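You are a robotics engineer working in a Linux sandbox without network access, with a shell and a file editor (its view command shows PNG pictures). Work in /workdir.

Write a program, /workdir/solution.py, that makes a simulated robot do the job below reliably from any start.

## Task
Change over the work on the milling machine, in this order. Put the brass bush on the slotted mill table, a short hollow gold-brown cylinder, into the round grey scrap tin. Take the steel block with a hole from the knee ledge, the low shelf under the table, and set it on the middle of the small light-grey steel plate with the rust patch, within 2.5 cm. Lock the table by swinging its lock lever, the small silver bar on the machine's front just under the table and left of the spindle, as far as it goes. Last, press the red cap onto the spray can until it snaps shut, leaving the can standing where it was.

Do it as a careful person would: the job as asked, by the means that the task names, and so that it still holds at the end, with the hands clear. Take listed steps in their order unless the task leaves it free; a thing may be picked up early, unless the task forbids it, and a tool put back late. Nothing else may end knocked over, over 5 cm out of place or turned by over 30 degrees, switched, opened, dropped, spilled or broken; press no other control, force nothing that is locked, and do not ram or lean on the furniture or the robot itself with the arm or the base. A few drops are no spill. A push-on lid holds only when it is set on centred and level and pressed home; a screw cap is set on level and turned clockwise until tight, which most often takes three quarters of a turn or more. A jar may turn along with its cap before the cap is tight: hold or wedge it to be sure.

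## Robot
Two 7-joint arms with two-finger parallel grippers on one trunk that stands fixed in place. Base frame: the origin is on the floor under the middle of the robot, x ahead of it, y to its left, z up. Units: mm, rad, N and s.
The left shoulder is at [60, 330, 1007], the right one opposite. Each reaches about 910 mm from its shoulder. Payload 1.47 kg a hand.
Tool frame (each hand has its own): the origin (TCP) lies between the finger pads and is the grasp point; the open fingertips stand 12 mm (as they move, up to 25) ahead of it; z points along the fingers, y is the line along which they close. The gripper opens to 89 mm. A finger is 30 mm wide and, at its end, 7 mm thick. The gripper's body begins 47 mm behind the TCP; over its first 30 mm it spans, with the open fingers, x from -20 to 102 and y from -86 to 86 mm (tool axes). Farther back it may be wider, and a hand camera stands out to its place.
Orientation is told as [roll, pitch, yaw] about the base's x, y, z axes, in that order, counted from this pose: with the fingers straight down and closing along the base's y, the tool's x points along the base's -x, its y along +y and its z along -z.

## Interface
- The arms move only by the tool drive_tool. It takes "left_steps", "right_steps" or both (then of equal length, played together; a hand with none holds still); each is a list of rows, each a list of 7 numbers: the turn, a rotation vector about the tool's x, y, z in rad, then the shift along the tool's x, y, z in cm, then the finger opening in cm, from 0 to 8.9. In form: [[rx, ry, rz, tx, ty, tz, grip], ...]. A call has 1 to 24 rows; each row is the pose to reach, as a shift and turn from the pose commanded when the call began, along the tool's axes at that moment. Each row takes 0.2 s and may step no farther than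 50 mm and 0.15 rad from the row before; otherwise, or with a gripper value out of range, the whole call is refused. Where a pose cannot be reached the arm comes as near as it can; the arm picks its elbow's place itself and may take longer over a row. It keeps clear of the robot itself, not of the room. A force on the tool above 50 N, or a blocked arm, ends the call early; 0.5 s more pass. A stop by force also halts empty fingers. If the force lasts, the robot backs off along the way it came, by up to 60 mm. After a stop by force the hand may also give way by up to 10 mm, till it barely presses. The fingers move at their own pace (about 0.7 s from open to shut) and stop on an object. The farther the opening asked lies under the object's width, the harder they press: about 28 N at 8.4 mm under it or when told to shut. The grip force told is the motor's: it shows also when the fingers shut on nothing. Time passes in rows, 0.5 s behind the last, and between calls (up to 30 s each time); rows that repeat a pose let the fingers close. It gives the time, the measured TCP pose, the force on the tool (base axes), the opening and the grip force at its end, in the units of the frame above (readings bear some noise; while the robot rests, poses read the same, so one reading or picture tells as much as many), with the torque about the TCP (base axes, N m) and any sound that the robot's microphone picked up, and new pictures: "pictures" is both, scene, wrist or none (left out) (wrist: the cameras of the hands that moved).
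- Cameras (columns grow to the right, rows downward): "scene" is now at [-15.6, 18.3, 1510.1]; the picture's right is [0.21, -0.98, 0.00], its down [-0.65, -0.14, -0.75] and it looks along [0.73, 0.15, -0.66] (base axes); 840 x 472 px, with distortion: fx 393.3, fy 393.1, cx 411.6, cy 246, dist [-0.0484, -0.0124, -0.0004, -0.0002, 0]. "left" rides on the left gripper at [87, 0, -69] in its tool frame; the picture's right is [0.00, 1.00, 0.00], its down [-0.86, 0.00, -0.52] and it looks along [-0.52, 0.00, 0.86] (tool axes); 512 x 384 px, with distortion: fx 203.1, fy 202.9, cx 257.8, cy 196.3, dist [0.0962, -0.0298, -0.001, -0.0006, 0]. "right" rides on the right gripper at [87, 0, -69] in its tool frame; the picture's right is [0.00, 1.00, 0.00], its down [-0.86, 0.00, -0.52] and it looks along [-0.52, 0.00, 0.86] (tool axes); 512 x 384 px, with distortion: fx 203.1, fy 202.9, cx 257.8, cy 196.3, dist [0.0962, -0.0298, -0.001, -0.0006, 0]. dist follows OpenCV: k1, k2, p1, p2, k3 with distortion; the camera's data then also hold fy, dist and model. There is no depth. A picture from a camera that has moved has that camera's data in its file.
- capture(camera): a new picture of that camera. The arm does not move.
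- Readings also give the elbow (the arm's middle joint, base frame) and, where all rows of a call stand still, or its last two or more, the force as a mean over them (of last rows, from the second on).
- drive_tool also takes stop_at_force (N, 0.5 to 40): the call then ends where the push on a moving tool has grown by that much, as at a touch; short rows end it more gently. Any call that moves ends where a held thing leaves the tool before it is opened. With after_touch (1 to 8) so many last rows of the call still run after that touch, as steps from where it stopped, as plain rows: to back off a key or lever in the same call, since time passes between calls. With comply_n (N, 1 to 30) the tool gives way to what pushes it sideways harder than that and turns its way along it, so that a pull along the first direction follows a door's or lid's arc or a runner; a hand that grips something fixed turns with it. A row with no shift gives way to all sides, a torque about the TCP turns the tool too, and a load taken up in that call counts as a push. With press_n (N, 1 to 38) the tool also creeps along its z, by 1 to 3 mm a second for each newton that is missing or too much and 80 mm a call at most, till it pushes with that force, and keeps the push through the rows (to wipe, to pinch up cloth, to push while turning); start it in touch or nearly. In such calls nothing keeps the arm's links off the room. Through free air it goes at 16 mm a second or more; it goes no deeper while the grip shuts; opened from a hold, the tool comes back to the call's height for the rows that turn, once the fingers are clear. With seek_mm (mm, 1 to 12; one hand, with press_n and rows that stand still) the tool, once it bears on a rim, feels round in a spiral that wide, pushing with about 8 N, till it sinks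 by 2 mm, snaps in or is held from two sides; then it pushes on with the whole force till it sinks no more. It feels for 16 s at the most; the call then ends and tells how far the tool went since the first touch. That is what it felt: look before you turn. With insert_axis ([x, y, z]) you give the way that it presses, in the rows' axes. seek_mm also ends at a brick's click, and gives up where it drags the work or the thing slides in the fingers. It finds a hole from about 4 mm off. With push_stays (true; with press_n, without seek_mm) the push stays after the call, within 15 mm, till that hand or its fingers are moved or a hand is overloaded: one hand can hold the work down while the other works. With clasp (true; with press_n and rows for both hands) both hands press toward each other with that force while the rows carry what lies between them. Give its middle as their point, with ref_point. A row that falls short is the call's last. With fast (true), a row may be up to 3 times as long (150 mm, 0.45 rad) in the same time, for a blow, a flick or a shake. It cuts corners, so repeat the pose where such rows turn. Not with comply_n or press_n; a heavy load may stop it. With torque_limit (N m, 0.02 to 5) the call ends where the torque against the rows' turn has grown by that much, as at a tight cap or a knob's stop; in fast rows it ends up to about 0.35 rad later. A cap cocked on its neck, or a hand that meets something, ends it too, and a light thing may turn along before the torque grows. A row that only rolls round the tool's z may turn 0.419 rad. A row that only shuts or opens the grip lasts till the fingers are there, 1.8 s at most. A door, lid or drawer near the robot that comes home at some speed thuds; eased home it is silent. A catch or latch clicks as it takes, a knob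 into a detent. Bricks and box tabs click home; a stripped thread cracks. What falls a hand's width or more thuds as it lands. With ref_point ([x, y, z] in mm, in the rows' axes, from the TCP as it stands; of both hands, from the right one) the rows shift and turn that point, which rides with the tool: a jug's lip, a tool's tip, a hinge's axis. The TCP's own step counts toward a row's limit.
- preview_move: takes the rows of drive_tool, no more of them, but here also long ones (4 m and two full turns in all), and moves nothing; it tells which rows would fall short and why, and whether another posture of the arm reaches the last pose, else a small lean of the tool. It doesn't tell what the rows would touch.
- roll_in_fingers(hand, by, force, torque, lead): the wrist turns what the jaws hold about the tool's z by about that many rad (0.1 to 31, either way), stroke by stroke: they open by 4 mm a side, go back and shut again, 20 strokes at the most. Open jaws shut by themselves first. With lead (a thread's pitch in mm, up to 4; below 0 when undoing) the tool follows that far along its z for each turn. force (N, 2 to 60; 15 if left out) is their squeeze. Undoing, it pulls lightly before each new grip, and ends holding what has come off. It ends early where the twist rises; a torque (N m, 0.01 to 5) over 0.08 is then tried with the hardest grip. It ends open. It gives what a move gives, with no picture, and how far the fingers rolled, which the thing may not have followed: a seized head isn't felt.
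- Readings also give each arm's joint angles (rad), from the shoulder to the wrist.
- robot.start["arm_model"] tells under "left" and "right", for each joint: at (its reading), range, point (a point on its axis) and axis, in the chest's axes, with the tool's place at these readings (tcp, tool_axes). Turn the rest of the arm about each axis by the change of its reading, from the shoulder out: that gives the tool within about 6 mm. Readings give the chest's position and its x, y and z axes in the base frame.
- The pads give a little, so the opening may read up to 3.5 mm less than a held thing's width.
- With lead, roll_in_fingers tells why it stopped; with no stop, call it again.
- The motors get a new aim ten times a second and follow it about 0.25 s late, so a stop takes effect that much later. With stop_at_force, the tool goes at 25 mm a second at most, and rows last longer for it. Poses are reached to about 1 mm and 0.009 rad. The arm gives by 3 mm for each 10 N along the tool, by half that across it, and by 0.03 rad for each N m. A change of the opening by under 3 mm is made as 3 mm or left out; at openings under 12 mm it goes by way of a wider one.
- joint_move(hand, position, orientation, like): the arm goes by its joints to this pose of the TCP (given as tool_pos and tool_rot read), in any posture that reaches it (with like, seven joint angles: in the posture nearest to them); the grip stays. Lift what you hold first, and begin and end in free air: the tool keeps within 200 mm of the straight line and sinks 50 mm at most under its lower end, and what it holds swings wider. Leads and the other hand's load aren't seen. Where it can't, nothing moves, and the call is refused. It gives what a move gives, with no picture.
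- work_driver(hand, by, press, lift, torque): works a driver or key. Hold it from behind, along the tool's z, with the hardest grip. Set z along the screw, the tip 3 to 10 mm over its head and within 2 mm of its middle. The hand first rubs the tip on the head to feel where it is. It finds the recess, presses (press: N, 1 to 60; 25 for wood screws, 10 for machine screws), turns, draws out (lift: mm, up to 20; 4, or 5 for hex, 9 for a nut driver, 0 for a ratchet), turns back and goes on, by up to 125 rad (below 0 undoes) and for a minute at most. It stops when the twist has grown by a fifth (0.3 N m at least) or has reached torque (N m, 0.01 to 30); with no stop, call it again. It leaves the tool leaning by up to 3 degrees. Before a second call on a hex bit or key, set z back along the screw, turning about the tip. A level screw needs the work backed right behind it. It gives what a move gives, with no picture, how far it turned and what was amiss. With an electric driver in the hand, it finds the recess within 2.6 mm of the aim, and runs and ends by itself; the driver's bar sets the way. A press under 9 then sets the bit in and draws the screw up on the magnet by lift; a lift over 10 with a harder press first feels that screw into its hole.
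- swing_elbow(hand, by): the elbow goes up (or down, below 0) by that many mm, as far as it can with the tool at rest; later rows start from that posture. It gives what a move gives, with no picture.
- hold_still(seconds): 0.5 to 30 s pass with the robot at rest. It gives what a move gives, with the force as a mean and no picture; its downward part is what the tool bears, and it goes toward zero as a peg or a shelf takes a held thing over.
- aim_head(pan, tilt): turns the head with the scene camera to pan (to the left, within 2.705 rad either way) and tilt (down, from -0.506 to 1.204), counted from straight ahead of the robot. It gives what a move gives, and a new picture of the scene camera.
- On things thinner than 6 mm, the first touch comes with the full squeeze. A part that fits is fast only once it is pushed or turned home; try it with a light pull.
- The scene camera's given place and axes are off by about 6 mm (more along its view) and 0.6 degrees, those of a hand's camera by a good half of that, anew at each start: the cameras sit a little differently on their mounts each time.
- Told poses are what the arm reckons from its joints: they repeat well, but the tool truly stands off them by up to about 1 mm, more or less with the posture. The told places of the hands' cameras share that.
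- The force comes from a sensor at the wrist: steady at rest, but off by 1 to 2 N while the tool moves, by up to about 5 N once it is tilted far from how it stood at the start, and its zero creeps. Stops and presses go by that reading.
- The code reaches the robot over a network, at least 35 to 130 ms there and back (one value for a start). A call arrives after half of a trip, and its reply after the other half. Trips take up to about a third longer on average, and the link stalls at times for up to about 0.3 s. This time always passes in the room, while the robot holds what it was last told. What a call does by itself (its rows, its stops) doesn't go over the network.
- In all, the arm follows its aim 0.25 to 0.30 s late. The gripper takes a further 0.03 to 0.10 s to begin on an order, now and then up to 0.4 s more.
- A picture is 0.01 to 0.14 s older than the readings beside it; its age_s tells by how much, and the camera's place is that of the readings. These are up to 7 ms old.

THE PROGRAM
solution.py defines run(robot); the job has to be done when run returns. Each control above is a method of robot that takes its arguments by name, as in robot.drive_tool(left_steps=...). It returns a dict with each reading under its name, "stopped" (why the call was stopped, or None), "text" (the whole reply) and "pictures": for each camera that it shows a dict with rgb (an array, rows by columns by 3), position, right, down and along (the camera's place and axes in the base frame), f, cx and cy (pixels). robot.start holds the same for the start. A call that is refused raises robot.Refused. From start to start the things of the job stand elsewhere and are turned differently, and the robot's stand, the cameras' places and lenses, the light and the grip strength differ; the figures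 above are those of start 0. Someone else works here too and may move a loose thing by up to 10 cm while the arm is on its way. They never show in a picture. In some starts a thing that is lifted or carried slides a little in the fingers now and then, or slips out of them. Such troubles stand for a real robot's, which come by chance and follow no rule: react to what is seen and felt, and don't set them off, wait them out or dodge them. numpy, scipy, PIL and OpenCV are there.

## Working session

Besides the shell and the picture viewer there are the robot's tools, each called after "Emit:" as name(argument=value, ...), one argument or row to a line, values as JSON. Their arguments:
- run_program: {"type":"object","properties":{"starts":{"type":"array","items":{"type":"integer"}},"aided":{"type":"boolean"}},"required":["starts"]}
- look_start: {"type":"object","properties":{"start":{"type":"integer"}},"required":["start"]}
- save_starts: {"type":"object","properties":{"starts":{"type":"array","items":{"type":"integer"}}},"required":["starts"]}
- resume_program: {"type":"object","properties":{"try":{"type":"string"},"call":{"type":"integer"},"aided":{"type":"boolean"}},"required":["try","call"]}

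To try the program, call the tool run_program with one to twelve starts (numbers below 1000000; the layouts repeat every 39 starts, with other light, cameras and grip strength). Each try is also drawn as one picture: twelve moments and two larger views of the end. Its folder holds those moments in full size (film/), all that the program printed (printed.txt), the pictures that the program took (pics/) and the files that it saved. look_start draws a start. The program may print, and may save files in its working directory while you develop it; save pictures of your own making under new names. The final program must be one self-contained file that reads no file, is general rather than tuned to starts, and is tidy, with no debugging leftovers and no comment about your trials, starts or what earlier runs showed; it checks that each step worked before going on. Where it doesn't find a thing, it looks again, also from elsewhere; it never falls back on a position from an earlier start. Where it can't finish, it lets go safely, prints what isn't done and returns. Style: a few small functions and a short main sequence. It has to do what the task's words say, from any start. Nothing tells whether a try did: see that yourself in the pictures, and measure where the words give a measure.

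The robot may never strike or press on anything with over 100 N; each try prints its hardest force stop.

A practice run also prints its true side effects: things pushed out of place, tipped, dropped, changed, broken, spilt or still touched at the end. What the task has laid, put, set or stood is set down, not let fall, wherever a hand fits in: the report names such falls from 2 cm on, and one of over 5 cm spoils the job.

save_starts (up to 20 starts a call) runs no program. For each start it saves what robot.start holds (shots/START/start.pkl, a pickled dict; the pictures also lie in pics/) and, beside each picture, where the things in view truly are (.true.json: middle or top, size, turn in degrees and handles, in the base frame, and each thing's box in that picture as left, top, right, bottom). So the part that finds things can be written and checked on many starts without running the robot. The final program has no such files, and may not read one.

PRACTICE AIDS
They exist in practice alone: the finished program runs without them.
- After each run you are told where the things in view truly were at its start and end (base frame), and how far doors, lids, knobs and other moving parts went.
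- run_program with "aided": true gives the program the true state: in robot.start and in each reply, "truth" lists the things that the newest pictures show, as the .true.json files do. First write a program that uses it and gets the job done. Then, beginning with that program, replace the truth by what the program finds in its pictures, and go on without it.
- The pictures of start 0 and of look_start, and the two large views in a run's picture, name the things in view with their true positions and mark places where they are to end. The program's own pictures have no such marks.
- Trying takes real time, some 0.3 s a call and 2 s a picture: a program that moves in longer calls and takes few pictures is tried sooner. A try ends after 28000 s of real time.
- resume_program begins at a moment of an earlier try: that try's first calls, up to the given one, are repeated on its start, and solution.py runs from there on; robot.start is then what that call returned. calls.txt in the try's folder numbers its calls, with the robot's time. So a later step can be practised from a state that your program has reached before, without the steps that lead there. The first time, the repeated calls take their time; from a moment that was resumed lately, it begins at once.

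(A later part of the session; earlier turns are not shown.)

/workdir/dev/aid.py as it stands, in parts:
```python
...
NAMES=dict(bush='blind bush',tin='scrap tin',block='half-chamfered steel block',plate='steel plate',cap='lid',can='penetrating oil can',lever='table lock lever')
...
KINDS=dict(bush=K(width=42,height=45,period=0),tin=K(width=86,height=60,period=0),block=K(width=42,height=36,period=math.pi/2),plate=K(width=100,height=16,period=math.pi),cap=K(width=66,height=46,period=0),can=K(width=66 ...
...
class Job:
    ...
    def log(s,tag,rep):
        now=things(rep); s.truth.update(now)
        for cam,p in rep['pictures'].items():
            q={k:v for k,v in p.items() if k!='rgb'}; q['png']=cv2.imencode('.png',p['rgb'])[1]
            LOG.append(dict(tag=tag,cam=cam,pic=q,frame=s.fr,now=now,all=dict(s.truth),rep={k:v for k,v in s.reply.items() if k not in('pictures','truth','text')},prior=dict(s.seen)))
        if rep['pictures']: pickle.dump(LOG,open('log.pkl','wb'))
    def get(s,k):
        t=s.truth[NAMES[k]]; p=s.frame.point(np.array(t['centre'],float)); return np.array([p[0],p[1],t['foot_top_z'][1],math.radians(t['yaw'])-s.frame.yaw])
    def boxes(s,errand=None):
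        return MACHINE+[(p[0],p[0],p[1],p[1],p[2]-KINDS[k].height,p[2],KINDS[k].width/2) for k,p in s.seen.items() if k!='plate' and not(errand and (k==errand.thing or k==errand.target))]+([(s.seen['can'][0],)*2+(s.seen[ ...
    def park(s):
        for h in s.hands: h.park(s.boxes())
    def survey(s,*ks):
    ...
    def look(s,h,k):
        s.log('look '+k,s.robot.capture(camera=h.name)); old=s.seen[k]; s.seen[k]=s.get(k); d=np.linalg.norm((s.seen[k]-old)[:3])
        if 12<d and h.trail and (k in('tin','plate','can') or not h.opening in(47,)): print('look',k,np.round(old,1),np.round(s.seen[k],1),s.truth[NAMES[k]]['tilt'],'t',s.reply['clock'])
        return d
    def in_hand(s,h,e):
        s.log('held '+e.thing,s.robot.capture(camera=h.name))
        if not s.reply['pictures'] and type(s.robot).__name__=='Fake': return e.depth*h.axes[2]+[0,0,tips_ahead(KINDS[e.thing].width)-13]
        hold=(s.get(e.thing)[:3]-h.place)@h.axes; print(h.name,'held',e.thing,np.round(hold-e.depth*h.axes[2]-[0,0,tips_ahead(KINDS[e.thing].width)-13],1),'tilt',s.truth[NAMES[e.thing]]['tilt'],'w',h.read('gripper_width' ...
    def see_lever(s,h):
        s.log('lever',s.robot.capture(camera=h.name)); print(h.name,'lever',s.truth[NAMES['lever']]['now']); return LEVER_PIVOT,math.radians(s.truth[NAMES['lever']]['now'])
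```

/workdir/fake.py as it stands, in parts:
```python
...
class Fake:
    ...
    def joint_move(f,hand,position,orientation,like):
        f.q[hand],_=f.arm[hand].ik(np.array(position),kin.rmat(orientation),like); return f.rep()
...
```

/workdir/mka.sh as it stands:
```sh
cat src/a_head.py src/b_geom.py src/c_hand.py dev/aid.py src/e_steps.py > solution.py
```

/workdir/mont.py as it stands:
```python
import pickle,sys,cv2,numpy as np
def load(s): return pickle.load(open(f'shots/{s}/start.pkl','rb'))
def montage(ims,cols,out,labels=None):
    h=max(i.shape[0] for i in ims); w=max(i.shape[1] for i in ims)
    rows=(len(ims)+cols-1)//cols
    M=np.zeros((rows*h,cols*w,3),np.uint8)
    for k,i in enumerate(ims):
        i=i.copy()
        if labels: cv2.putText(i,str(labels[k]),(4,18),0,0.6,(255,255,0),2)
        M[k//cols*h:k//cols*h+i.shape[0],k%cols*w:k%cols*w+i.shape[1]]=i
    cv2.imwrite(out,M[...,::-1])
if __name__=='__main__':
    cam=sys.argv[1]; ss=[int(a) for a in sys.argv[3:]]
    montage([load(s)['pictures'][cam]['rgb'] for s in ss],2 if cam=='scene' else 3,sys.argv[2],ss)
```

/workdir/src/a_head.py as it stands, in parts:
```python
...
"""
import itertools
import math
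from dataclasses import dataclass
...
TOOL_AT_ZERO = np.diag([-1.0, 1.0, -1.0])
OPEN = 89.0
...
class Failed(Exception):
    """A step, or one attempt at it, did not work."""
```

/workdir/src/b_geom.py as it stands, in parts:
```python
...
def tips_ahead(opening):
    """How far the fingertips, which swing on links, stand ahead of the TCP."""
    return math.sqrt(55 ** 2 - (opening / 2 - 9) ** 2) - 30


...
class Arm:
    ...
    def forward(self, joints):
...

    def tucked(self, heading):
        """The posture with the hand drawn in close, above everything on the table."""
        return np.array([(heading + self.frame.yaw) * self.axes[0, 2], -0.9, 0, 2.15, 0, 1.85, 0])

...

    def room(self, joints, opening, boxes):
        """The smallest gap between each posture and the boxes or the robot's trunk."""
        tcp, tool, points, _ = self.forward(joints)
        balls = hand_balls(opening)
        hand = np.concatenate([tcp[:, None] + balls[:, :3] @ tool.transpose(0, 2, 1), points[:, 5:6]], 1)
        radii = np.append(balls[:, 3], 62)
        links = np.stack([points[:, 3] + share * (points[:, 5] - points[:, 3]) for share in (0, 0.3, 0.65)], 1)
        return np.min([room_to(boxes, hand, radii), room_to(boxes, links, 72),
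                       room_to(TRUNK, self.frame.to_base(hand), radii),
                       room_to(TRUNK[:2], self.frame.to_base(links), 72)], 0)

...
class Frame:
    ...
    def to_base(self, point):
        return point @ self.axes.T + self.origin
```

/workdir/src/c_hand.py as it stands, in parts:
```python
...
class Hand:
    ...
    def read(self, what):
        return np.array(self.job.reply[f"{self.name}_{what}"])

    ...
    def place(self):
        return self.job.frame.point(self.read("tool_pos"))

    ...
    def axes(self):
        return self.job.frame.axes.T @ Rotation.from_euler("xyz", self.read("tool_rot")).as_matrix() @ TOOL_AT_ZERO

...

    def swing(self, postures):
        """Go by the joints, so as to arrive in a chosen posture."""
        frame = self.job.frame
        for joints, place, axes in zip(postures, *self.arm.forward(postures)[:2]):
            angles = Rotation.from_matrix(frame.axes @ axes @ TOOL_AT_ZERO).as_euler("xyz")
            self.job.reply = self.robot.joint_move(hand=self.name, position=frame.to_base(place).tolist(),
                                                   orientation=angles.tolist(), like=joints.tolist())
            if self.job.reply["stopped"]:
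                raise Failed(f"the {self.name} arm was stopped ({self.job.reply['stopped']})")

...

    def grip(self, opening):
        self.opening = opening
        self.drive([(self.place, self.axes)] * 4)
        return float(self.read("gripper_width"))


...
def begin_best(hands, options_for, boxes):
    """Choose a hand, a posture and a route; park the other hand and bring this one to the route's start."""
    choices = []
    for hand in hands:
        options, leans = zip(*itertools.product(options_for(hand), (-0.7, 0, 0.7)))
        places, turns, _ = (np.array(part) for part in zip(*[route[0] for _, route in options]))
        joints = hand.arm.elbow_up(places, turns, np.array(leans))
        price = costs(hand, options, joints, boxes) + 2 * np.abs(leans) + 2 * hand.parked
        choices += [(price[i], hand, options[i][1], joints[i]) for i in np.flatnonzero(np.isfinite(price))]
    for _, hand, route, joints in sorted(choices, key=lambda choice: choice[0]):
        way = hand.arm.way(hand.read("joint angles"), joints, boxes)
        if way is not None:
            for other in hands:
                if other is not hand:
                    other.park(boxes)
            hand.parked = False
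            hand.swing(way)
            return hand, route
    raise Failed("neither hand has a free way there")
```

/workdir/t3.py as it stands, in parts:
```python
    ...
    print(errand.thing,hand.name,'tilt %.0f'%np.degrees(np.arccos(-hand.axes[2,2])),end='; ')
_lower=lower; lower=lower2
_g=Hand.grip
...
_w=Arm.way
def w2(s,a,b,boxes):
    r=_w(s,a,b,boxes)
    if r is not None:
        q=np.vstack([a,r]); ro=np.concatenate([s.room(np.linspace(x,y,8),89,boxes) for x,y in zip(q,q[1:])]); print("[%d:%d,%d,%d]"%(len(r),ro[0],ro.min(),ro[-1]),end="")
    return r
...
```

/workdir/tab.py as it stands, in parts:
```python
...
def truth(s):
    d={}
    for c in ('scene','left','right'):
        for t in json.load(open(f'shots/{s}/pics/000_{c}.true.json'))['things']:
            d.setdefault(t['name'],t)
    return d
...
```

```bash
cd /workdir; python - <<'E'
b=open('src/b_geom.py').read()
i=b.index('    def tucked('); j=b.index('    def room(')
b=b[:i]+'''    def posture(self, heading, lean, elbow, wrist):
        return np.array([(heading + self.frame.yaw) * self.axes[0, 2], lean, 0, elbow, 0, wrist, 0])

    def way(self, start, goal, boxes, variant=0):
        """Postures from start to goal in short hops: direct if there is room, else with the hand drawn in."""
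        hands = self.forward(np.array([start, goal]))[0] - self.shoulder
        first, last = (self.posture(math.atan2(y, x), -0.75, 2.15, 1.8) for x, y, _ in hands)
        plain = np.array([[start, *vias, goal] for vias in itertools.product((start, first, last), (first, last, goal))])
        varied = np.tile(plain, (8, 1, 1))
        varied[:, 1:3] += np.random.default_rng(variant).normal(0, 0.2, (len(varied), 2, 7))
        ways = np.clip(varied if variant else np.vstack([plain, varied]), self.low, self.high)
        passed = np.linspace(ways[:, :-1], ways[:, 1:], 11, axis=2)[:, :, 1:]
        rooms = self.room(passed.reshape(-1, 7), OPEN, boxes).reshape(len(ways), -1)
        lengths = np.linalg.norm(np.diff(ways, axis=1), axis=2)
        price = (np.repeat(lengths, 10, 1) * (1 + (np.maximum(55 - rooms, 0) / 15) ** 3)).sum(1)
        price[-len(varied):] *= 1.3
        if rooms[price.argmin()].min() < 3:
            return None
        hops = [np.linspace(a, b, 2 + int(abs(b - a)[:6].max()))[1:]
                for a, b in itertools.pairwise(ways[price.argmin()]) if abs(b - a).max() > 0.01]
        return np.vstack(hops or [goal])

'''+b[j:]
open('src/b_geom.py','w').write(b)
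c=open('src/c_hand.py').read()
i=c.index('    def swing('); j=c.index('    def grip(')
c=c[:i]+'''    def hop(self, joints):
        frame, (place, axes, _, _) = self.job.frame, self.arm.forward(joints[None])
        angles = Rotation.from_matrix(frame.axes @ axes[0] @ TOOL_AT_ZERO).as_euler("xyz")
        self.job.reply = self.robot.joint_move(hand=self.name, position=frame.to_base(place[0]).tolist(),
                                               orientation=angles.tolist(), like=joints.tolist())
        if self.job.reply["stopped"]:
            raise Failed(f"the {self.name} arm was stopped ({self.job.reply['stopped']})")

    def swing(self, goal):
        """Go by the joints into a chosen posture, by another way if the robot refuses one."""
        for variant in range(6):
            way = self.arm.way(self.read("joint angles"), goal, self.job.boxes(), variant)
            if way is not None:
                with contextlib.suppress(self.robot.Refused):
                    for joints in way:
                        self.hop(joints)
                    return
        raise Failed(f"no free way for the {self.name} arm")

    def park(self):
        """Turn the arm out to its own side, clear of the work and of the head camera's view."""
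        if not self.parked:
            self.swing(self.arm.posture(1.25 if self.name == "left" else -1.25, -0.35, 1.9, 1.65))
            self.parked = True

'''+c[j:]
i=c.index('    for _, hand, route, joints in sorted(')
c=c[:i]+'''    if not choices:
        raise Failed("neither hand has a free way there")
    _, hand, route, joints = min(choices, key=lambda choice: choice[0])
    for other in hands:
        if other is not hand:
            other.park()
    hand.parked = False
    hand.swing(joints)
    return hand, route
'''
open('src/c_hand.py','w').write(c)
a=open('src/a_head.py').read()
a=a.replace('import itertools\n','import contextlib\nimport itertools\n'); open('src/a_head.py','w').write(a)
d=open('dev/aid.py').read()
d=d.replace('h.park(s.boxes())','h.park()').replace("if 12<d and h.trail and (k in('tin','plate','can') or not h.opening in(47,)):","if 12<d<105 and (k in('tin','plate','can') or abs(old[2]-s.seen[k][2])<3):")
d=d.replace("; print(h.name,'held',e.thing,np.round(hold-e.depth*h.axes[2]-[0,0,tips_ahead(KINDS[e.thing].width)-13],1),'tilt',s.truth[NAMES[e.thing]]['tilt'],'w',h.read('gripper_width')); return hold","; off=hold-e.depth*h.axes[2]-[0,0,tips_ahead(KINDS[e.thing].width)-13]\n        if np.linalg.norm(off)>3.5: print(h.name,'held',e.thing,off.round(1),'tilt',s.truth[NAMES[e.thing]]['tilt'],'w',h.read('gripper_width'))\n        return hold")
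d=d.replace("print(h.name,'lever',s.truth[NAMES['lever']]['now']); ","")
open('dev/aid.py','w').write(d)
t=open('t3.py').read()
t=t.replace("def w2(s,a,b,boxes):\n    r=_w(s,a,b,boxes)","def w2(s,a,b,boxes,v=0):\n    r=_w(s,a,b,boxes,v)").replace("_lower=lower","push_home=lambda *a,**k:None\n_lower=lower")
open('t3.py','w').write(t)
E
sh mka.sh; python t3.py 0 7 20 14 2>&1 | paste - -
```

```text
start 0: [3:154,140,177][4:165,96,127][2:177,91,91]bush left tilt 15; [2:72,72,177][5:127,95,116]block right tilt 55; [1:31,31,131]right right [2:144,58,127][2:127,90,90]cap right tilt 50; [2:42,34,127]All done.	    7 s
start 7: [2:172,172,193][4:91,47,110][5:110,48,83]bush right tilt 15; [6:34,21,110][2:193,138,138]block left tilt 45; [2:82,37,49]left left [3:54,54,193][2:110,48,68]cap right tilt 50; [2:42,30,110]All done.	    8 s
start 20: [2:177,177,193][4:40,37,84][6:84,36,113]bush right tilt 30; [6:58,0,84][2:193,131,131]block left tilt 55; [2:82,48,124]left left [3:142,139,193][4:84,44,80]cap right tilt 50; [2:42,39,84]All done.	    8 s
start 14: [1:180,177,177][3:121,99,127][2:177,91,91]bush left tilt 15; [2:72,72,177][4:127,23,107]block right tilt 72; [2:27,27,131]right right [5:144,95,127][4:177,47,80]cap left tilt 50; [5:26,24,177]All done.	    6 s
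```

Emit:
run_program(
  starts=[5,6,8,9,10,11,46,59],
  aided=true,
)

```text
start 5: the program ran to its end; ended at 96 s after 54 calls; force stops 0; side effects: block knee tipped; block knee on the floor; block knee was dropped, not set down; picture: runs/016_start5/film.png
truly, at the start (base frame, mm): blind bush middle [715.0, 176.0, 978.0], turned -90.0 degrees; scrap tin middle [759.0, 377.0, 970.0], turned 163.0 degrees; half-chamfered steel block middle [586.0, 174.0, 747.0], turned -38.0 degrees; steel plate middle [715.0, 176.0, 948.0], turned -90.0 degrees; table lock lever middle [620.0, 165.0, 815.0], turned to 0.0 degrees (shut 0.0, open 70.0); penetrating oil can middle [665.0, -257.0, 1021.0], turned -63.0 degrees; quill lock lever middle [743.0, -98.0, 1332.0], turned to 0.0 degrees (shut 0.0, open 80.0); quill middle [775.0, 30.0, 1292.0], slid to -0.0 (shut 0.0, open 60.0); spindle middle [775.0, 30.0, 1168.0], turned to 0.0 degrees (shut 0.0, open 360.0); lid middle [655.0, -130.0, 963.0], turned -90.0 degrees
truly, at the end (base frame, mm): blind bush middle [759.0, 378.0, 974.0], turned -73.0 degrees; scrap tin middle [759.0, 377.0, 970.0], turned 163.0 degrees; half-chamfered steel block middle [239.0, 482.0, 18.0], turned -94.0 degrees; steel plate middle [715.0, 176.0, 948.0], turned -90.0 degrees; table lock lever middle [620.0, 165.0, 815.0], turned to 0.0 degrees (shut 0.0, open 70.0); penetrating oil can middle [665.0, -257.0, 1021.0], turned -63.0 degrees; green tray middle [100.0, -920.0, 914.0], turned -89.0 degrees; plug gauge middle [-76.0, -849.0, 908.0], turned -75.0 degrees
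truly, parts that move: table lock lever turns from 0 (shut) to 70 (open) degrees: 0 at the start, 0 to 0 on the way, 0 at the end; quill lock lever turns from 0 (shut) to 80 (open) degrees: 0 at the start, 0 to 0 on the way, 0 at the end; quill slides from 0 (shut) to 60 (open) mm: -0 at the start, -0 to -0 on the way, -0 at the end; spindle turns from 0 (shut) to 360 (open) degrees: 0 at the start, 0 to 0 on the way, 0 at the end; left table handwheel turns from 0 (shut) to 360 (open) degrees: 0 at the start, 0 to 0 on the way, 0 at the end; mill table slides from -60 (shut) to 60 (open) mm: 0 at the start, 0 to 0 on the way, 0 at the end; saddle slides from -20 (shut) to 40 (open) mm: 0 at the start, 0 to 0 on the way, 0 at the end; orange air gun trigger turns from 0 (shut) to 14 (open) degrees: -0 at the start, -0 to -0 on the way, -0 at the end
set_block: the left hand did not get through (stopped in row 7 (left hand): the held thing left the tool; the commanded pose is now the measured one)
set_block: neither hand has a free way there
set_block: neither hand has a free way there
set_block: neither hand has a free way there
Not done: block onto the plate; lock the table; cap onto the can

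start 6: the program ran to its end; ended at 190 s after 131 calls; force stops 0; side effects: none; picture: runs/016_start6/film.png
truly, at the start (base frame, mm): blind bush middle [715.0, 246.0, 978.0], turned -90.0 degrees; scrap tin middle [735.0, 395.0, 970.0], turned -180.0 degrees; half-chamfered steel block middle [584.0, 166.0, 747.0], turned -88.0 degrees; steel plate middle [715.0, 246.0, 948.0], turned -90.0 degrees; table lock lever middle [620.0, 165.0, 815.0], turned to 0.0 degrees (shut 0.0, open 70.0); penetrating oil can middle [759.0, -216.0, 1021.0], turned 97.0 degrees; mains switch middle [608.0, -25.0, 1422.0], turned to 90.0 degrees (shut 0.0, open 90.0); speed dial middle [608.0, -25.0, 1475.0], turned to 0.0 degrees (shut -50.0, open 50.0); lid middle [655.0, -130.0, 963.0], turned -90.0 degrees; quill lock lever middle [743.0, -98.0, 1332.0], turned to 0.0 degrees (shut 0.0, open 80.0); spindle middle [775.0, 30.0, 1168.0], turned to 0.0 degrees (shut 0.0, open 360.0); quill middle [775.0, 30.0, 1292.0], slid to -0.0 (shut 0.0, open 60.0)
truly, at the end (base frame, mm): blind bush middle [735.0, 397.0, 974.0], turned -77.0 degrees; scrap tin middle [734.0, 397.0, 970.0], turned -180.0 degrees; half-chamfered steel block middle [715.0, 246.0, 974.0], turned -98.0 degrees; steel plate middle [715.0, 246.0, 948.0], turned -90.0 degrees; table lock lever middle [620.0, 172.0, 806.0], turned to 70.0 degrees (shut 0.0, open 70.0); penetrating oil can middle [757.0, -216.0, 1021.0], turned 97.0 degrees; green tray middle [100.0, -920.0, 914.0], turned -89.0 degrees; plug gauge middle [-76.0, -849.0, 908.0], turned -75.0 degrees; red tray middle [380.0, -920.0, 914.0], turned -91.0 degrees
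truly, parts that move: table lock lever turns from 0 (shut) to 70 (open) degrees: 0 at the start, 0 to 70 on the way, 70 at the end; mains switch turns from 0 (shut) to 90 (open) degrees: 90 at the start, 90 to 90 on the way, 90 at the end; speed dial turns from -50 (shut) to 50 (open) degrees: 0 at the start, 0 to 0 on the way, 0 at the end; quill lock lever turns from 0 (shut) to 80 (open) degrees: 0 at the start, 0 to 0 on the way, 0 at the end; spindle turns from 0 (shut) to 360 (open) degrees: 0 at the start, 0 to 0 on the way, 0 at the end; quill slides from 0 (shut) to 60 (open) mm: -0 at the start, -0 to -0 on the way, -0 at the end; left table handwheel turns from 0 (shut) to 360 (open) degrees: 0 at the start, 0 to 0 on the way, 0 at the end; mill table slides from -60 (shut) to 60 (open) mm: 0 at the start, 0 to 0 on the way, 0 at the end
left held block [-3.2 -0.4  2. ] tilt 0 w 41.9
All done.

start 8: the program ran to its end; ended at 199 s after 136 calls; force stops 0; side effects: none; picture: runs/016_start8/film.png
truly, at the start (base frame, mm): blind bush middle [665.0, 184.0, 978.0], turned -90.0 degrees; scrap tin middle [589.0, 367.0, 970.0], turned 171.0 degrees; half-chamfered steel block middle [492.0, 165.0, 746.0], turned -76.0 degrees; steel plate middle [665.0, 184.0, 948.0], turned -90.0 degrees; table lock lever middle [570.0, 165.0, 815.0], turned to 0.0 degrees (shut 0.0, open 70.0); penetrating oil can middle [637.0, -278.0, 1021.0], turned 108.0 degrees; quill lock lever middle [693.0, -98.0, 1332.0], turned to 0.0 degrees (shut 0.0, open 80.0); quill middle [725.0, 30.0, 1292.0], slid to -0.0 (shut 0.0, open 60.0); lid middle [605.0, -130.0, 963.0], turned -90.0 degrees; spindle middle [725.0, 30.0, 1168.0], turned to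 0.0 degrees (shut 0.0, open 360.0); steel slug middle [608.0, 364.0, 948.0], turned 170.0 degrees
truly, at the end (base frame, mm): blind bush middle [589.0, 365.0, 974.0], turned -73.0 degrees; scrap tin middle [589.0, 366.0, 970.0], turned 171.0 degrees; half-chamfered steel block middle [665.0, 185.0, 974.0], turned -103.0 degrees; steel plate middle [665.0, 184.0, 948.0], turned -90.0 degrees; table lock lever middle [570.0, 172.0, 806.0], turned to 70.0 degrees (shut 0.0, open 70.0); penetrating oil can middle [636.0, -277.0, 1021.0], turned 108.0 degrees; green tray middle [50.0, -920.0, 914.0], turned -89.0 degrees; red tray middle [330.0, -920.0, 914.0], turned -91.0 degrees
truly, parts that move: table lock lever turns from 0 (shut) to 70 (open) degrees: 0 at the start, 0 to 70 on the way, 70 at the end; quill lock lever turns from 0 (shut) to 80 (open) degrees: 0 at the start, 0 to 0 on the way, 0 at the end; quill slides from 0 (shut) to 60 (open) mm: -0 at the start, -0 to -0 on the way, -0 at the end; spindle turns from 0 (shut) to 360 (open) degrees: 0 at the start, 0 to 0 on the way, 0 at the end; saddle lock lever turns from 0 (shut) to 70 (open) degrees: 0 at the start, 0 to 0 on the way, 0 at the end; left table handwheel turns from 0 (shut) to 360 (open) degrees: 0 at the start, 0 to 0 on the way, 0 at the end; mill table slides from -60 (shut) to 60 (open) mm: 0 at the start, 0 to 0 on the way, 0 at the end; saddle slides from -20 (shut) to 40 (open) mm: 0 at the start, 0 to 0 on the way, 0 at the end
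All done.

start 9: the program ran to its end; ended at 186 s after 128 calls; force stops 0; side effects: none; picture: runs/016_start9/film.png
truly, at the start (base frame, mm): blind bush middle [665.0, 279.0, 978.0], turned -90.0 degrees; scrap tin middle [650.0, 446.0, 970.0], turned 178.0 degrees; half-chamfered steel block middle [515.0, 223.0, 746.0], turned 92.0 degrees; steel plate middle [665.0, 279.0, 948.0], turned -90.0 degrees; table lock lever middle [570.0, 215.0, 815.0], turned to 0.0 degrees (shut 0.0, open 70.0); penetrating oil can middle [766.0, -192.0, 1021.0], turned -163.0 degrees; mains switch middle [558.0, 25.0, 1422.0], turned to 90.0 degrees (shut 0.0, open 90.0); lid middle [605.0, -80.0, 963.0], turned -90.0 degrees; quill lock lever middle [693.0, -48.0, 1332.0], turned to 0.0 degrees (shut 0.0, open 80.0); spindle middle [725.0, 80.0, 1168.0], turned to 0.0 degrees (shut 0.0, open 360.0); quill middle [725.0, 80.0, 1292.0], slid to -0.0 (shut 0.0, open 60.0); saddle lock lever middle [563.0, -122.0, 805.0], turned to 0.0 degrees (shut 0.0, open 70.0)
truly, at the end (base frame, mm): blind bush middle [650.0, 446.0, 974.0], turned -74.0 degrees; scrap tin middle [650.0, 446.0, 970.0], turned 178.0 degrees; half-chamfered steel block middle [665.0, 279.0, 974.0], turned 135.0 degrees; steel plate middle [665.0, 279.0, 948.0], turned -90.0 degrees; table lock lever middle [570.0, 222.0, 806.0], turned to 70.0 degrees (shut 0.0, open 70.0); penetrating oil can middle [765.0, -192.0, 1021.0], turned -163.0 degrees; green tray middle [50.0, -870.0, 914.0], turned -89.0 degrees; red tray middle [330.0, -870.0, 914.0], turned -91.0 degrees; plug gauge middle [-126.0, -799.0, 908.0], turned -75.0 degrees
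truly, parts that move: table lock lever turns from 0 (shut) to 70 (open) degrees: 0 at the start, 0 to 70 on the way, 70 at the end; mains switch turns from 0 (shut) to 90 (open) degrees: 90 at the start, 90 to 90 on the way, 90 at the end; quill lock lever turns from 0 (shut) to 80 (open) degrees: 0 at the start, 0 to 0 on the way, 0 at the end; spindle turns from 0 (shut) to 360 (open) degrees: 0 at the start, 0 to 0 on the way, 0 at the end; quill slides from 0 (shut) to 60 (open) mm: -0 at the start, -0 to -0 on the way, -0 at the end; saddle lock lever turns from 0 (shut) to 70 (open) degrees: 0 at the start, 0 to 0 on the way, 0 at the end; right table handwheel turns from 0 (shut) to 360 (open) degrees: 0 at the start, 0 to 0 on the way, 0 at the end; left table handwheel turns from 0 (shut) to 360 (open) degrees: 0 at the start, 0 to 0 on the way, 0 at the end
All done.

start 10: the program ran to its end; ended at 257 s after 164 calls; force stops 0; side effects: none; picture: runs/016_start10/film.png
truly, at the start (base frame, mm): blind bush middle [602.0, 206.0, 978.0], turned -90.0 degrees; scrap tin middle [587.0, 401.0, 970.0], turned -173.0 degrees; half-chamfered steel block middle [492.0, 165.0, 746.0], turned -76.0 degrees; steel plate middle [602.0, 206.0, 948.0], turned -90.0 degrees; table lock lever middle [570.0, 165.0, 815.0], turned to 0.0 degrees (shut 0.0, open 70.0); penetrating oil can middle [713.0, -165.0, 1021.0], turned 113.0 degrees; mains switch middle [558.0, -25.0, 1422.0], turned to 90.0 degrees (shut 0.0, open 90.0); quill lock lever middle [693.0, -98.0, 1332.0], turned to 0.0 degrees (shut 0.0, open 80.0); lid middle [605.0, -130.0, 963.0], turned -90.0 degrees; quill middle [725.0, 30.0, 1292.0], slid to -0.0 (shut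 0.0, open 60.0); spindle middle [725.0, 30.0, 1168.0], turned to 0.0 degrees (shut 0.0, open 360.0)
truly, at the end (base frame, mm): blind bush middle [587.0, 401.0, 974.0], turned -69.0 degrees; scrap tin middle [587.0, 401.0, 970.0], turned -173.0 degrees; half-chamfered steel block middle [603.0, 207.0, 974.0], turned -45.0 degrees; steel plate middle [602.0, 206.0, 948.0], turned -90.0 degrees; table lock lever middle [570.0, 172.0, 806.0], turned to 70.0 degrees (shut 0.0, open 70.0); penetrating oil can middle [713.0, -165.0, 1021.0], turned 113.0 degrees; raw steel block middle [373.0, -840.0, 922.0], turned -89.0 degrees; green tray middle [50.0, -920.0, 914.0], turned -89.0 degrees; red tray middle [330.0, -920.0, 914.0], turned -91.0 degrees; raw steel block middle [373.0, -920.0, 922.0], turned -86.0 degrees
truly, parts that move: table lock lever turns from 0 (shut) to 70 (open) degrees: 0 at the start, 0 to 70 on the way, 70 at the end; mains switch turns from 0 (shut) to 90 (open) degrees: 90 at the start, 90 to 90 on the way, 90 at the end; quill lock lever turns from 0 (shut) to 80 (open) degrees: 0 at the start, 0 to 0 on the way, 0 at the end; quill slides from 0 (shut) to 60 (open) mm: -0 at the start, -0 to -0 on the way, -0 at the end; spindle turns from 0 (shut) to 360 (open) degrees: 0 at the start, 0 to 0 on the way, 0 at the end; saddle lock lever turns from 0 (shut) to 70 (open) degrees: 0 at the start, 0 to 0 on the way, 0 at the end; left table handwheel turns from 0 (shut) to 360 (open) degrees: 0 at the start, 0 to 0 on the way, 0 at the end; mill table slides from -60 (shut) to 60 (open) mm: 0 at the start, 0 to 0 on the way, 0 at the end
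set_block: the left hand did not get through (stopped in row 6 (left hand): the held thing left the tool; the commanded pose is now the measured one)
set_block: the right hand did not get through (stopped in row 6 (right hand): the held thing left the tool; the commanded pose is now the measured one)
All done.

start 11: the program ran to its end; ended at 192 s after 128 calls; force stops 0; side effects: none; picture: runs/016_start11/film.png
truly, at the start (base frame, mm): blind bush middle [665.0, 303.0, 978.0], turned -90.0 degrees; scrap tin middle [645.0, 451.0, 970.0], turned -90.0 degrees; half-chamfered steel block middle [492.0, 215.0, 746.0], turned -76.0 degrees; steel plate middle [665.0, 303.0, 948.0], turned -90.0 degrees; table lock lever middle [570.0, 215.0, 815.0], turned to 0.0 degrees (shut 0.0, open 70.0); penetrating oil can middle [777.0, -120.0, 1021.0], turned -150.0 degrees; mains switch middle [558.0, 25.0, 1422.0], turned to 90.0 degrees (shut 0.0, open 90.0); speed dial middle [558.0, 25.0, 1475.0], turned to 0.0 degrees (shut -50.0, open 50.0); quill lock lever middle [693.0, -48.0, 1332.0], turned to 0.0 degrees (shut 0.0, open 80.0); lid middle [605.0, -80.0, 963.0], turned -90.0 degrees; quill middle [725.0, 80.0, 1292.0], slid to -0.0 (shut 0.0, open 60.0); spindle middle [725.0, 80.0, 1168.0], turned to 0.0 degrees (shut 0.0, open 360.0)
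truly, at the end (base frame, mm): blind bush middle [646.0, 451.0, 974.0], turned -76.0 degrees; scrap tin middle [645.0, 451.0, 970.0], turned -90.0 degrees; half-chamfered steel block middle [665.0, 304.0, 974.0], turned -43.0 degrees; steel plate middle [665.0, 303.0, 948.0], turned -90.0 degrees; table lock lever middle [570.0, 222.0, 806.0], turned to 70.0 degrees (shut 0.0, open 70.0); penetrating oil can middle [777.0, -120.0, 1021.0], turned -151.0 degrees; green tray middle [50.0, -870.0, 914.0], turned -89.0 degrees; red tray middle [330.0, -870.0, 914.0], turned -91.0 degrees; plug gauge middle [-126.0, -799.0, 908.0], turned -75.0 degrees
truly, parts that move: table lock lever turns from 0 (shut) to 70 (open) degrees: 0 at the start, 0 to 70 on the way, 70 at the end; mains switch turns from 0 (shut) to 90 (open) degrees: 90 at the start, 90 to 90 on the way, 90 at the end; speed dial turns from -50 (shut) to 50 (open) degrees: 0 at the start, 0 to 0 on the way, 0 at the end; quill lock lever turns from 0 (shut) to 80 (open) degrees: 0 at the start, 0 to 0 on the way, 0 at the end; quill slides from 0 (shut) to 60 (open) mm: -0 at the start, -0 to -0 on the way, -0 at the end; spindle turns from 0 (shut) to 360 (open) degrees: 0 at the start, 0 to 0 on the way, 0 at the end; saddle lock lever turns from 0 (shut) to 70 (open) degrees: 0 at the start, 0 to 0 on the way, 0 at the end; left table handwheel turns from 0 (shut) to 360 (open) degrees: 0 at the start, 0 to 0 on the way, 0 at the end
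All done.

start 46: the program ran to its end; ended at 242 s after 160 calls; force stops 0; side effects: none; picture: runs/016_start46/film.png
truly, at the start (base frame, mm): blind bush middle [608.0, -311.0, 978.0], turned -135.0 degrees; scrap tin middle [733.0, -246.0, 970.0], turned -157.0 degrees; half-chamfered steel block middle [498.0, -260.0, 746.0], turned 143.0 degrees; steel plate middle [608.0, -311.0, 948.0], turned -135.0 degrees; table lock lever middle [555.0, -322.0, 815.0], turned to 0.0 degrees (shut 0.0, open 70.0); penetrating oil can middle [367.0, -755.0, 1021.0], turned 83.0 degrees; quill lock lever middle [456.0, -595.0, 1332.0], turned to 0.0 degrees (shut 0.0, open 80.0); quill middle [569.0, -527.0, 1292.0], slid to -0.0 (shut 0.0, open 60.0); spindle middle [569.0, -527.0, 1168.0], turned to 0.0 degrees (shut 0.0, open 360.0); lid middle [371.0, -555.0, 963.0], turned -135.0 degrees
truly, at the end (base frame, mm): blind bush middle [733.0, -247.0, 974.0], turned -140.0 degrees; scrap tin middle [733.0, -246.0, 970.0], turned -157.0 degrees; half-chamfered steel block middle [608.0, -311.0, 974.0], turned 131.0 degrees; steel plate middle [608.0, -311.0, 948.0], turned -135.0 degrees; table lock lever middle [560.0, -317.0, 806.0], turned to 70.0 degrees (shut 0.0, open 70.0); penetrating oil can middle [367.0, -754.0, 1021.0], turned 83.0 degrees; raw steel block middle [-295.0, -893.0, 922.0], turned -134.0 degrees; raw steel block middle [-357.0, -831.0, 922.0], turned -143.0 degrees; flat file middle [287.0, -818.0, 947.0], turned -139.0 degrees; right table handwheel middle [172.0, -858.0, 858.0], turned to 0.0 degrees (shut 0.0, open 360.0)
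truly, parts that move: table lock lever turns from 0 (shut) to 70 (open) degrees: 0 at the start, 0 to 70 on the way, 70 at the end; quill lock lever turns from 0 (shut) to 80 (open) degrees: 0 at the start, 0 to 0 on the way, 0 at the end; quill slides from 0 (shut) to 60 (open) mm: -0 at the start, -0 to -0 on the way, -0 at the end; spindle turns from 0 (shut) to 360 (open) degrees: 0 at the start, 0 to 0 on the way, 0 at the end; mill table slides from -60 (shut) to 60 (open) mm: 0 at the start, 0 to 0 on the way, 0 at the end; saddle lock lever turns from 0 (shut) to 70 (open) degrees: 0 at the start, 0 to 0 on the way, 0 at the end; orange air gun trigger turns from 0 (shut) to 14 (open) degrees: -0 at the start, -0 to -0 on the way, -0 at the end; right table handwheel turns from 0 (shut) to 360 (open) degrees: 0 at the start, 0 to 0 on the way, 0 at the end
scrap_bush: the fingers shut to 0 mm, not on the bush
All done.

start 59: the program crashed; ended at 159 s after 112 calls; force stops 0; side effects: none; picture: runs/016_start59/film.png
truly, at the start (base frame, mm): blind bush middle [643.0, -298.0, 978.0], turned -135.0 degrees; scrap tin middle [825.0, -264.0, 970.0], turned -48.0 degrees; half-chamfered steel block middle [465.0, -231.0, 746.0], turned -121.0 degrees; steel plate middle [643.0, -298.0, 948.0], turned -135.0 degrees; table lock lever middle [520.0, -286.0, 815.0], turned to 0.0 degrees (shut 0.0, open 70.0); penetrating oil can middle [298.0, -620.0, 1021.0], turned -94.0 degrees; quill lock lever middle [421.0, -560.0, 1332.0], turned to 0.0 degrees (shut 0.0, open 80.0); quill middle [534.0, -491.0, 1292.0], slid to -0.0 (shut 0.0, open 60.0); spindle middle [534.0, -491.0, 1168.0], turned to 0.0 degrees (shut 0.0, open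 360.0)
truly, at the end (base frame, mm): blind bush middle [823.0, -263.0, 974.0], turned -133.0 degrees; scrap tin middle [824.0, -263.0, 970.0], turned -48.0 degrees; half-chamfered steel block middle [643.0, -297.0, 974.0], turned -137.0 degrees; steel plate middle [643.0, -298.0, 948.0], turned -135.0 degrees; table lock lever middle [525.0, -282.0, 806.0], turned to 70.0 degrees (shut 0.0, open 70.0); penetrating oil can middle [298.0, -620.0, 1021.0], turned -94.0 degrees; flat file middle [252.0, -783.0, 947.0], turned -139.0 degrees; raw steel block middle [-330.0, -858.0, 922.0], turned -134.0 degrees; right table handwheel middle [137.0, -823.0, 858.0], turned to 0.0 degrees (shut 0.0, open 360.0)
truly, parts that move: table lock lever turns from 0 (shut) to 70 (open) degrees: 0 at the start, 0 to 70 on the way, 70 at the end; quill lock lever turns from 0 (shut) to 80 (open) degrees: 0 at the start, 0 to 0 on the way, 0 at the end; quill slides from 0 (shut) to 60 (open) mm: -0 at the start, -0 to -0 on the way, -0 at the end; spindle turns from 0 (shut) to 360 (open) degrees: 0 at the start, 0 to 0 on the way, 0 at the end; saddle lock lever turns from 0 (shut) to 70 (open) degrees: 0 at the start, 0 to 0 on the way, 0 at the end; orange air gun trigger turns from 0 (shut) to 14 (open) degrees: -0 at the start, -0 to -0 on the way, -0 at the end; mill table slides from -60 (shut) to 60 (open) mm: 0 at the start, 0 to 0 on the way, 0 at the end; cross feed handwheel turns from 0 (shut) to 360 (open) degrees: 0 at the start, 0 to 0 on the way, 0 at the end
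Traceback (most recent call last):
  File "solution.py", line 621, in run
    while steps and attempt(job, steps[0][0]):
                    ~~~~~~~^^^^^^^^^^^^^^^^^^
  File "solution.py", line 607, in attempt
    step(job)
    ~~~~^^^^^
  File "solution.py", line 589, in cap_can
    hand = fetch(job, CAP)
  File "solution.py", line 453, in fetch
    hand, route = begin_best(job.hands, lambda hand: fetch_routes(job, hand, errand), job.boxes(errand))
                  ~~~~~~~~~~^^^^^^^^^^^^^^^^^^^^^^^^^^^^^^^^^^^^^^^^^^^^^^^^^^^^^^^^^^^^^^^^^^^^^^^^^^^^
  File "solution.py", line 328, in begin_best
    options, leans = zip(*itertools.product(options_for(hand), (-0.7, 0, 0.7)))
                          ~~~~~~~~~~~~~~~~~^^^^^^^^^^^^^^^^^^^^^^^^^^^^^^^^^^^
  File "solution.py", line 433, in fetch_routes
    spot, kind = job.seen[errand.thing], KINDS[errand.thing]
                 ~~~~~~~~^^^^^^^^^^^^^^
KeyError: 'cap'
```

```bash
cd /workdir; python - <<'E'
import pickle,cv2,numpy as np
from mont import montage
ims=[];lab=[]
for s in (5,10):
    L=pickle.load(open(f'runs/016_start{s}/log.pkl','rb'))
    for l in L:
        b=l['now'].get('half-chamfered steel block')
        if l['tag'] in('look block','held block','survey') and l['rep']['clock']>40:
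            h=l['cam'] if l['cam']!='scene' else 'left'
            print(s,l['tag'],l['cam'],l['rep']['clock'],l['rep'][h+'_tool_pos'],l['rep'][h+'_tool_rot'],b and (b['centre'],b['yaw'],b['tilt']))
            if l['tag']=='look block': ims.append(cv2.imdecode(l['pic']['png'],1)); lab.append(f"{s} {l['rep']['clock']}")
montage(ims,3,'v/a.png',lab)
E
sed -n '36,54p' runs/016_start5/calls.txt | paste - - - -; sed -n '36,90p' runs/016_start10/calls.txt | paste - - - - -; ls runs/016_start5 runs/016_start5/film
```

```text
5 survey scene 53.6 [171.2, 664.2, 1134.0] [0.0, -0.056, -1.892] ([586.0, 174.0, 747.0], -38.0, 3)
5 look block left 66.8 [553.7, 198.9, 823.5] [0.002, 1.1, 2.475] ([586.0, 174.0, 747.0], -38.0, 3)
5 survey scene 87.9 [170.7, 662.6, 1134.1] [-0.002, -0.059, -1.892] ([239.0, 482.0, 18.0], -94.0, 180)
5 survey scene 92.1 [170.7, 662.6, 1134.1] [-0.002, -0.059, -1.892] ([239.0, 482.0, 18.0], -94.0, 180)
5 survey scene 96.4 [170.7, 662.6, 1134.1] [-0.002, -0.059, -1.892] ([239.0, 482.0, 18.0], -94.0, 180)
10 survey scene 54.9 [170.3, 663.2, 1133.6] [-0.002, -0.061, -1.89] ([492.0, 165.0, 746.0], -76.0, 0)
10 look block left 65.5 [460.0, 157.1, 823.3] [0.0, 0.789, -2.897] ([492.0, 165.0, 746.0], -76.0, 0)
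10 survey scene 85.2 [171.4, 662.4, 1133.7] [0.004, -0.059, -1.89] ([503.0, 165.0, 746.0], -72.0, 0)
10 look block right 97.3 [467.4, 153.3, 822.3] [0.011, 0.956, -2.824] ([503.0, 165.0, 746.0], -72.0, 0)
10 survey scene 120.5 [171.7, 662.2, 1133.7] [0.004, -0.059, -1.89] ([493.0, 167.0, 746.0], -85.0, 0)
10 look block right 136.2 [459.9, 165.1, 823.7] [0.0, 0.784, -3.052] ([493.0, 167.0, 746.0], -85.0, 0)
10 held block right 147.8 [484.6, 166.0, 1032.5] [0.001, 0.787, -3.056] ([493.0, 166.0, 1012.0], -85.0, 0)
10 held block right 150.4 [553.3, 158.0, 1031.9] [-0.003, 0.791, -2.367] ([559.0, 163.0, 1011.0], -45.0, 0)
10 look block right 159.1 [596.7, 201.4, 1055.6] [0.004, 0.794, -2.36] ([603.0, 207.0, 974.0], -45.0, 0)
10 survey scene 212.0 [171.4, 662.5, 1133.8] [0.003, -0.06, -1.89] ([603.0, 207.0, 974.0], -45.0, 0)
36 61.1 s joint_move	37 62.7 s drive_tool	38 65.9 s drive_tool	39 66.8 s drive_tool
40 66.8 s capture	41 67.8 s drive_tool	42 71.1 s drive_tool	43 73.0 s drive_tool
44 73.9 s drive_tool	45 75.1 s drive_tool	46 77.1 s drive_tool	47 78.0 s drive_tool
48 80.6 s drive_tool	49 83.2 s joint_move	50 84.9 s joint_move	51 86.8 s joint_move
52 87.9 s aim_head	53 92.1 s aim_head	54 96.4 s aim_head	
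36 59.8 s joint_move	37 61.4 s drive_tool	38 64.7 s drive_tool	39 65.5 s drive_tool	40 65.6 s capture
41 66.7 s drive_tool	42 69.8 s drive_tool	43 71.7 s drive_tool	44 72.7 s drive_tool	45 73.5 s drive_tool
46 75.2 s drive_tool	47 76.0 s drive_tool	48 79.2 s drive_tool	49 81.7 s joint_move	50 84.1 s joint_move
51 85.2 s aim_head	52 88.2 s joint_move	53 89.8 s joint_move	54 91.4 s joint_move	55 93.2 s drive_tool
56 96.5 s drive_tool	57 97.3 s drive_tool	58 97.4 s capture	59 98.6 s drive_tool	60 101.8 s drive_tool
61 103.7 s drive_tool	62 104.6 s drive_tool	63 106.0 s drive_tool	64 107.8 s drive_tool	65 108.7 s drive_tool
66 111.7 s drive_tool	67 114.5 s joint_move	68 117.3 s joint_move	69 119.3 s joint_move	70 120.5 s aim_head
71 124.3 s joint_move	72 126.7 s joint_move	73 129.5 s joint_move	74 131.4 s drive_tool	75 134.6 s drive_tool
76 136.2 s drive_tool	77 136.3 s capture	78 137.5 s drive_tool	79 140.6 s drive_tool	80 142.5 s drive_tool
81 143.5 s drive_tool	82 144.3 s drive_tool	83 147.8 s drive_tool	84 147.9 s capture	85 150.4 s drive_tool
86 150.5 s capture	87 150.6 s capture	88 152.1 s drive_tool	89 155.4 s drive_tool	90 157.0 s drive_tool
runs/016_start5:
calls.txt
film
film.png
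log.pkl
pics
printed.txt
solution.py

runs/016_start5/film:
00_0s.png
01_12s.png
02_13s.png
03_26s.png
04_37s.png
05_50s.png
06_54s.png
07_66s.png
08_77s.png
09_88s.png
10_92s.png
11_96s.png
```

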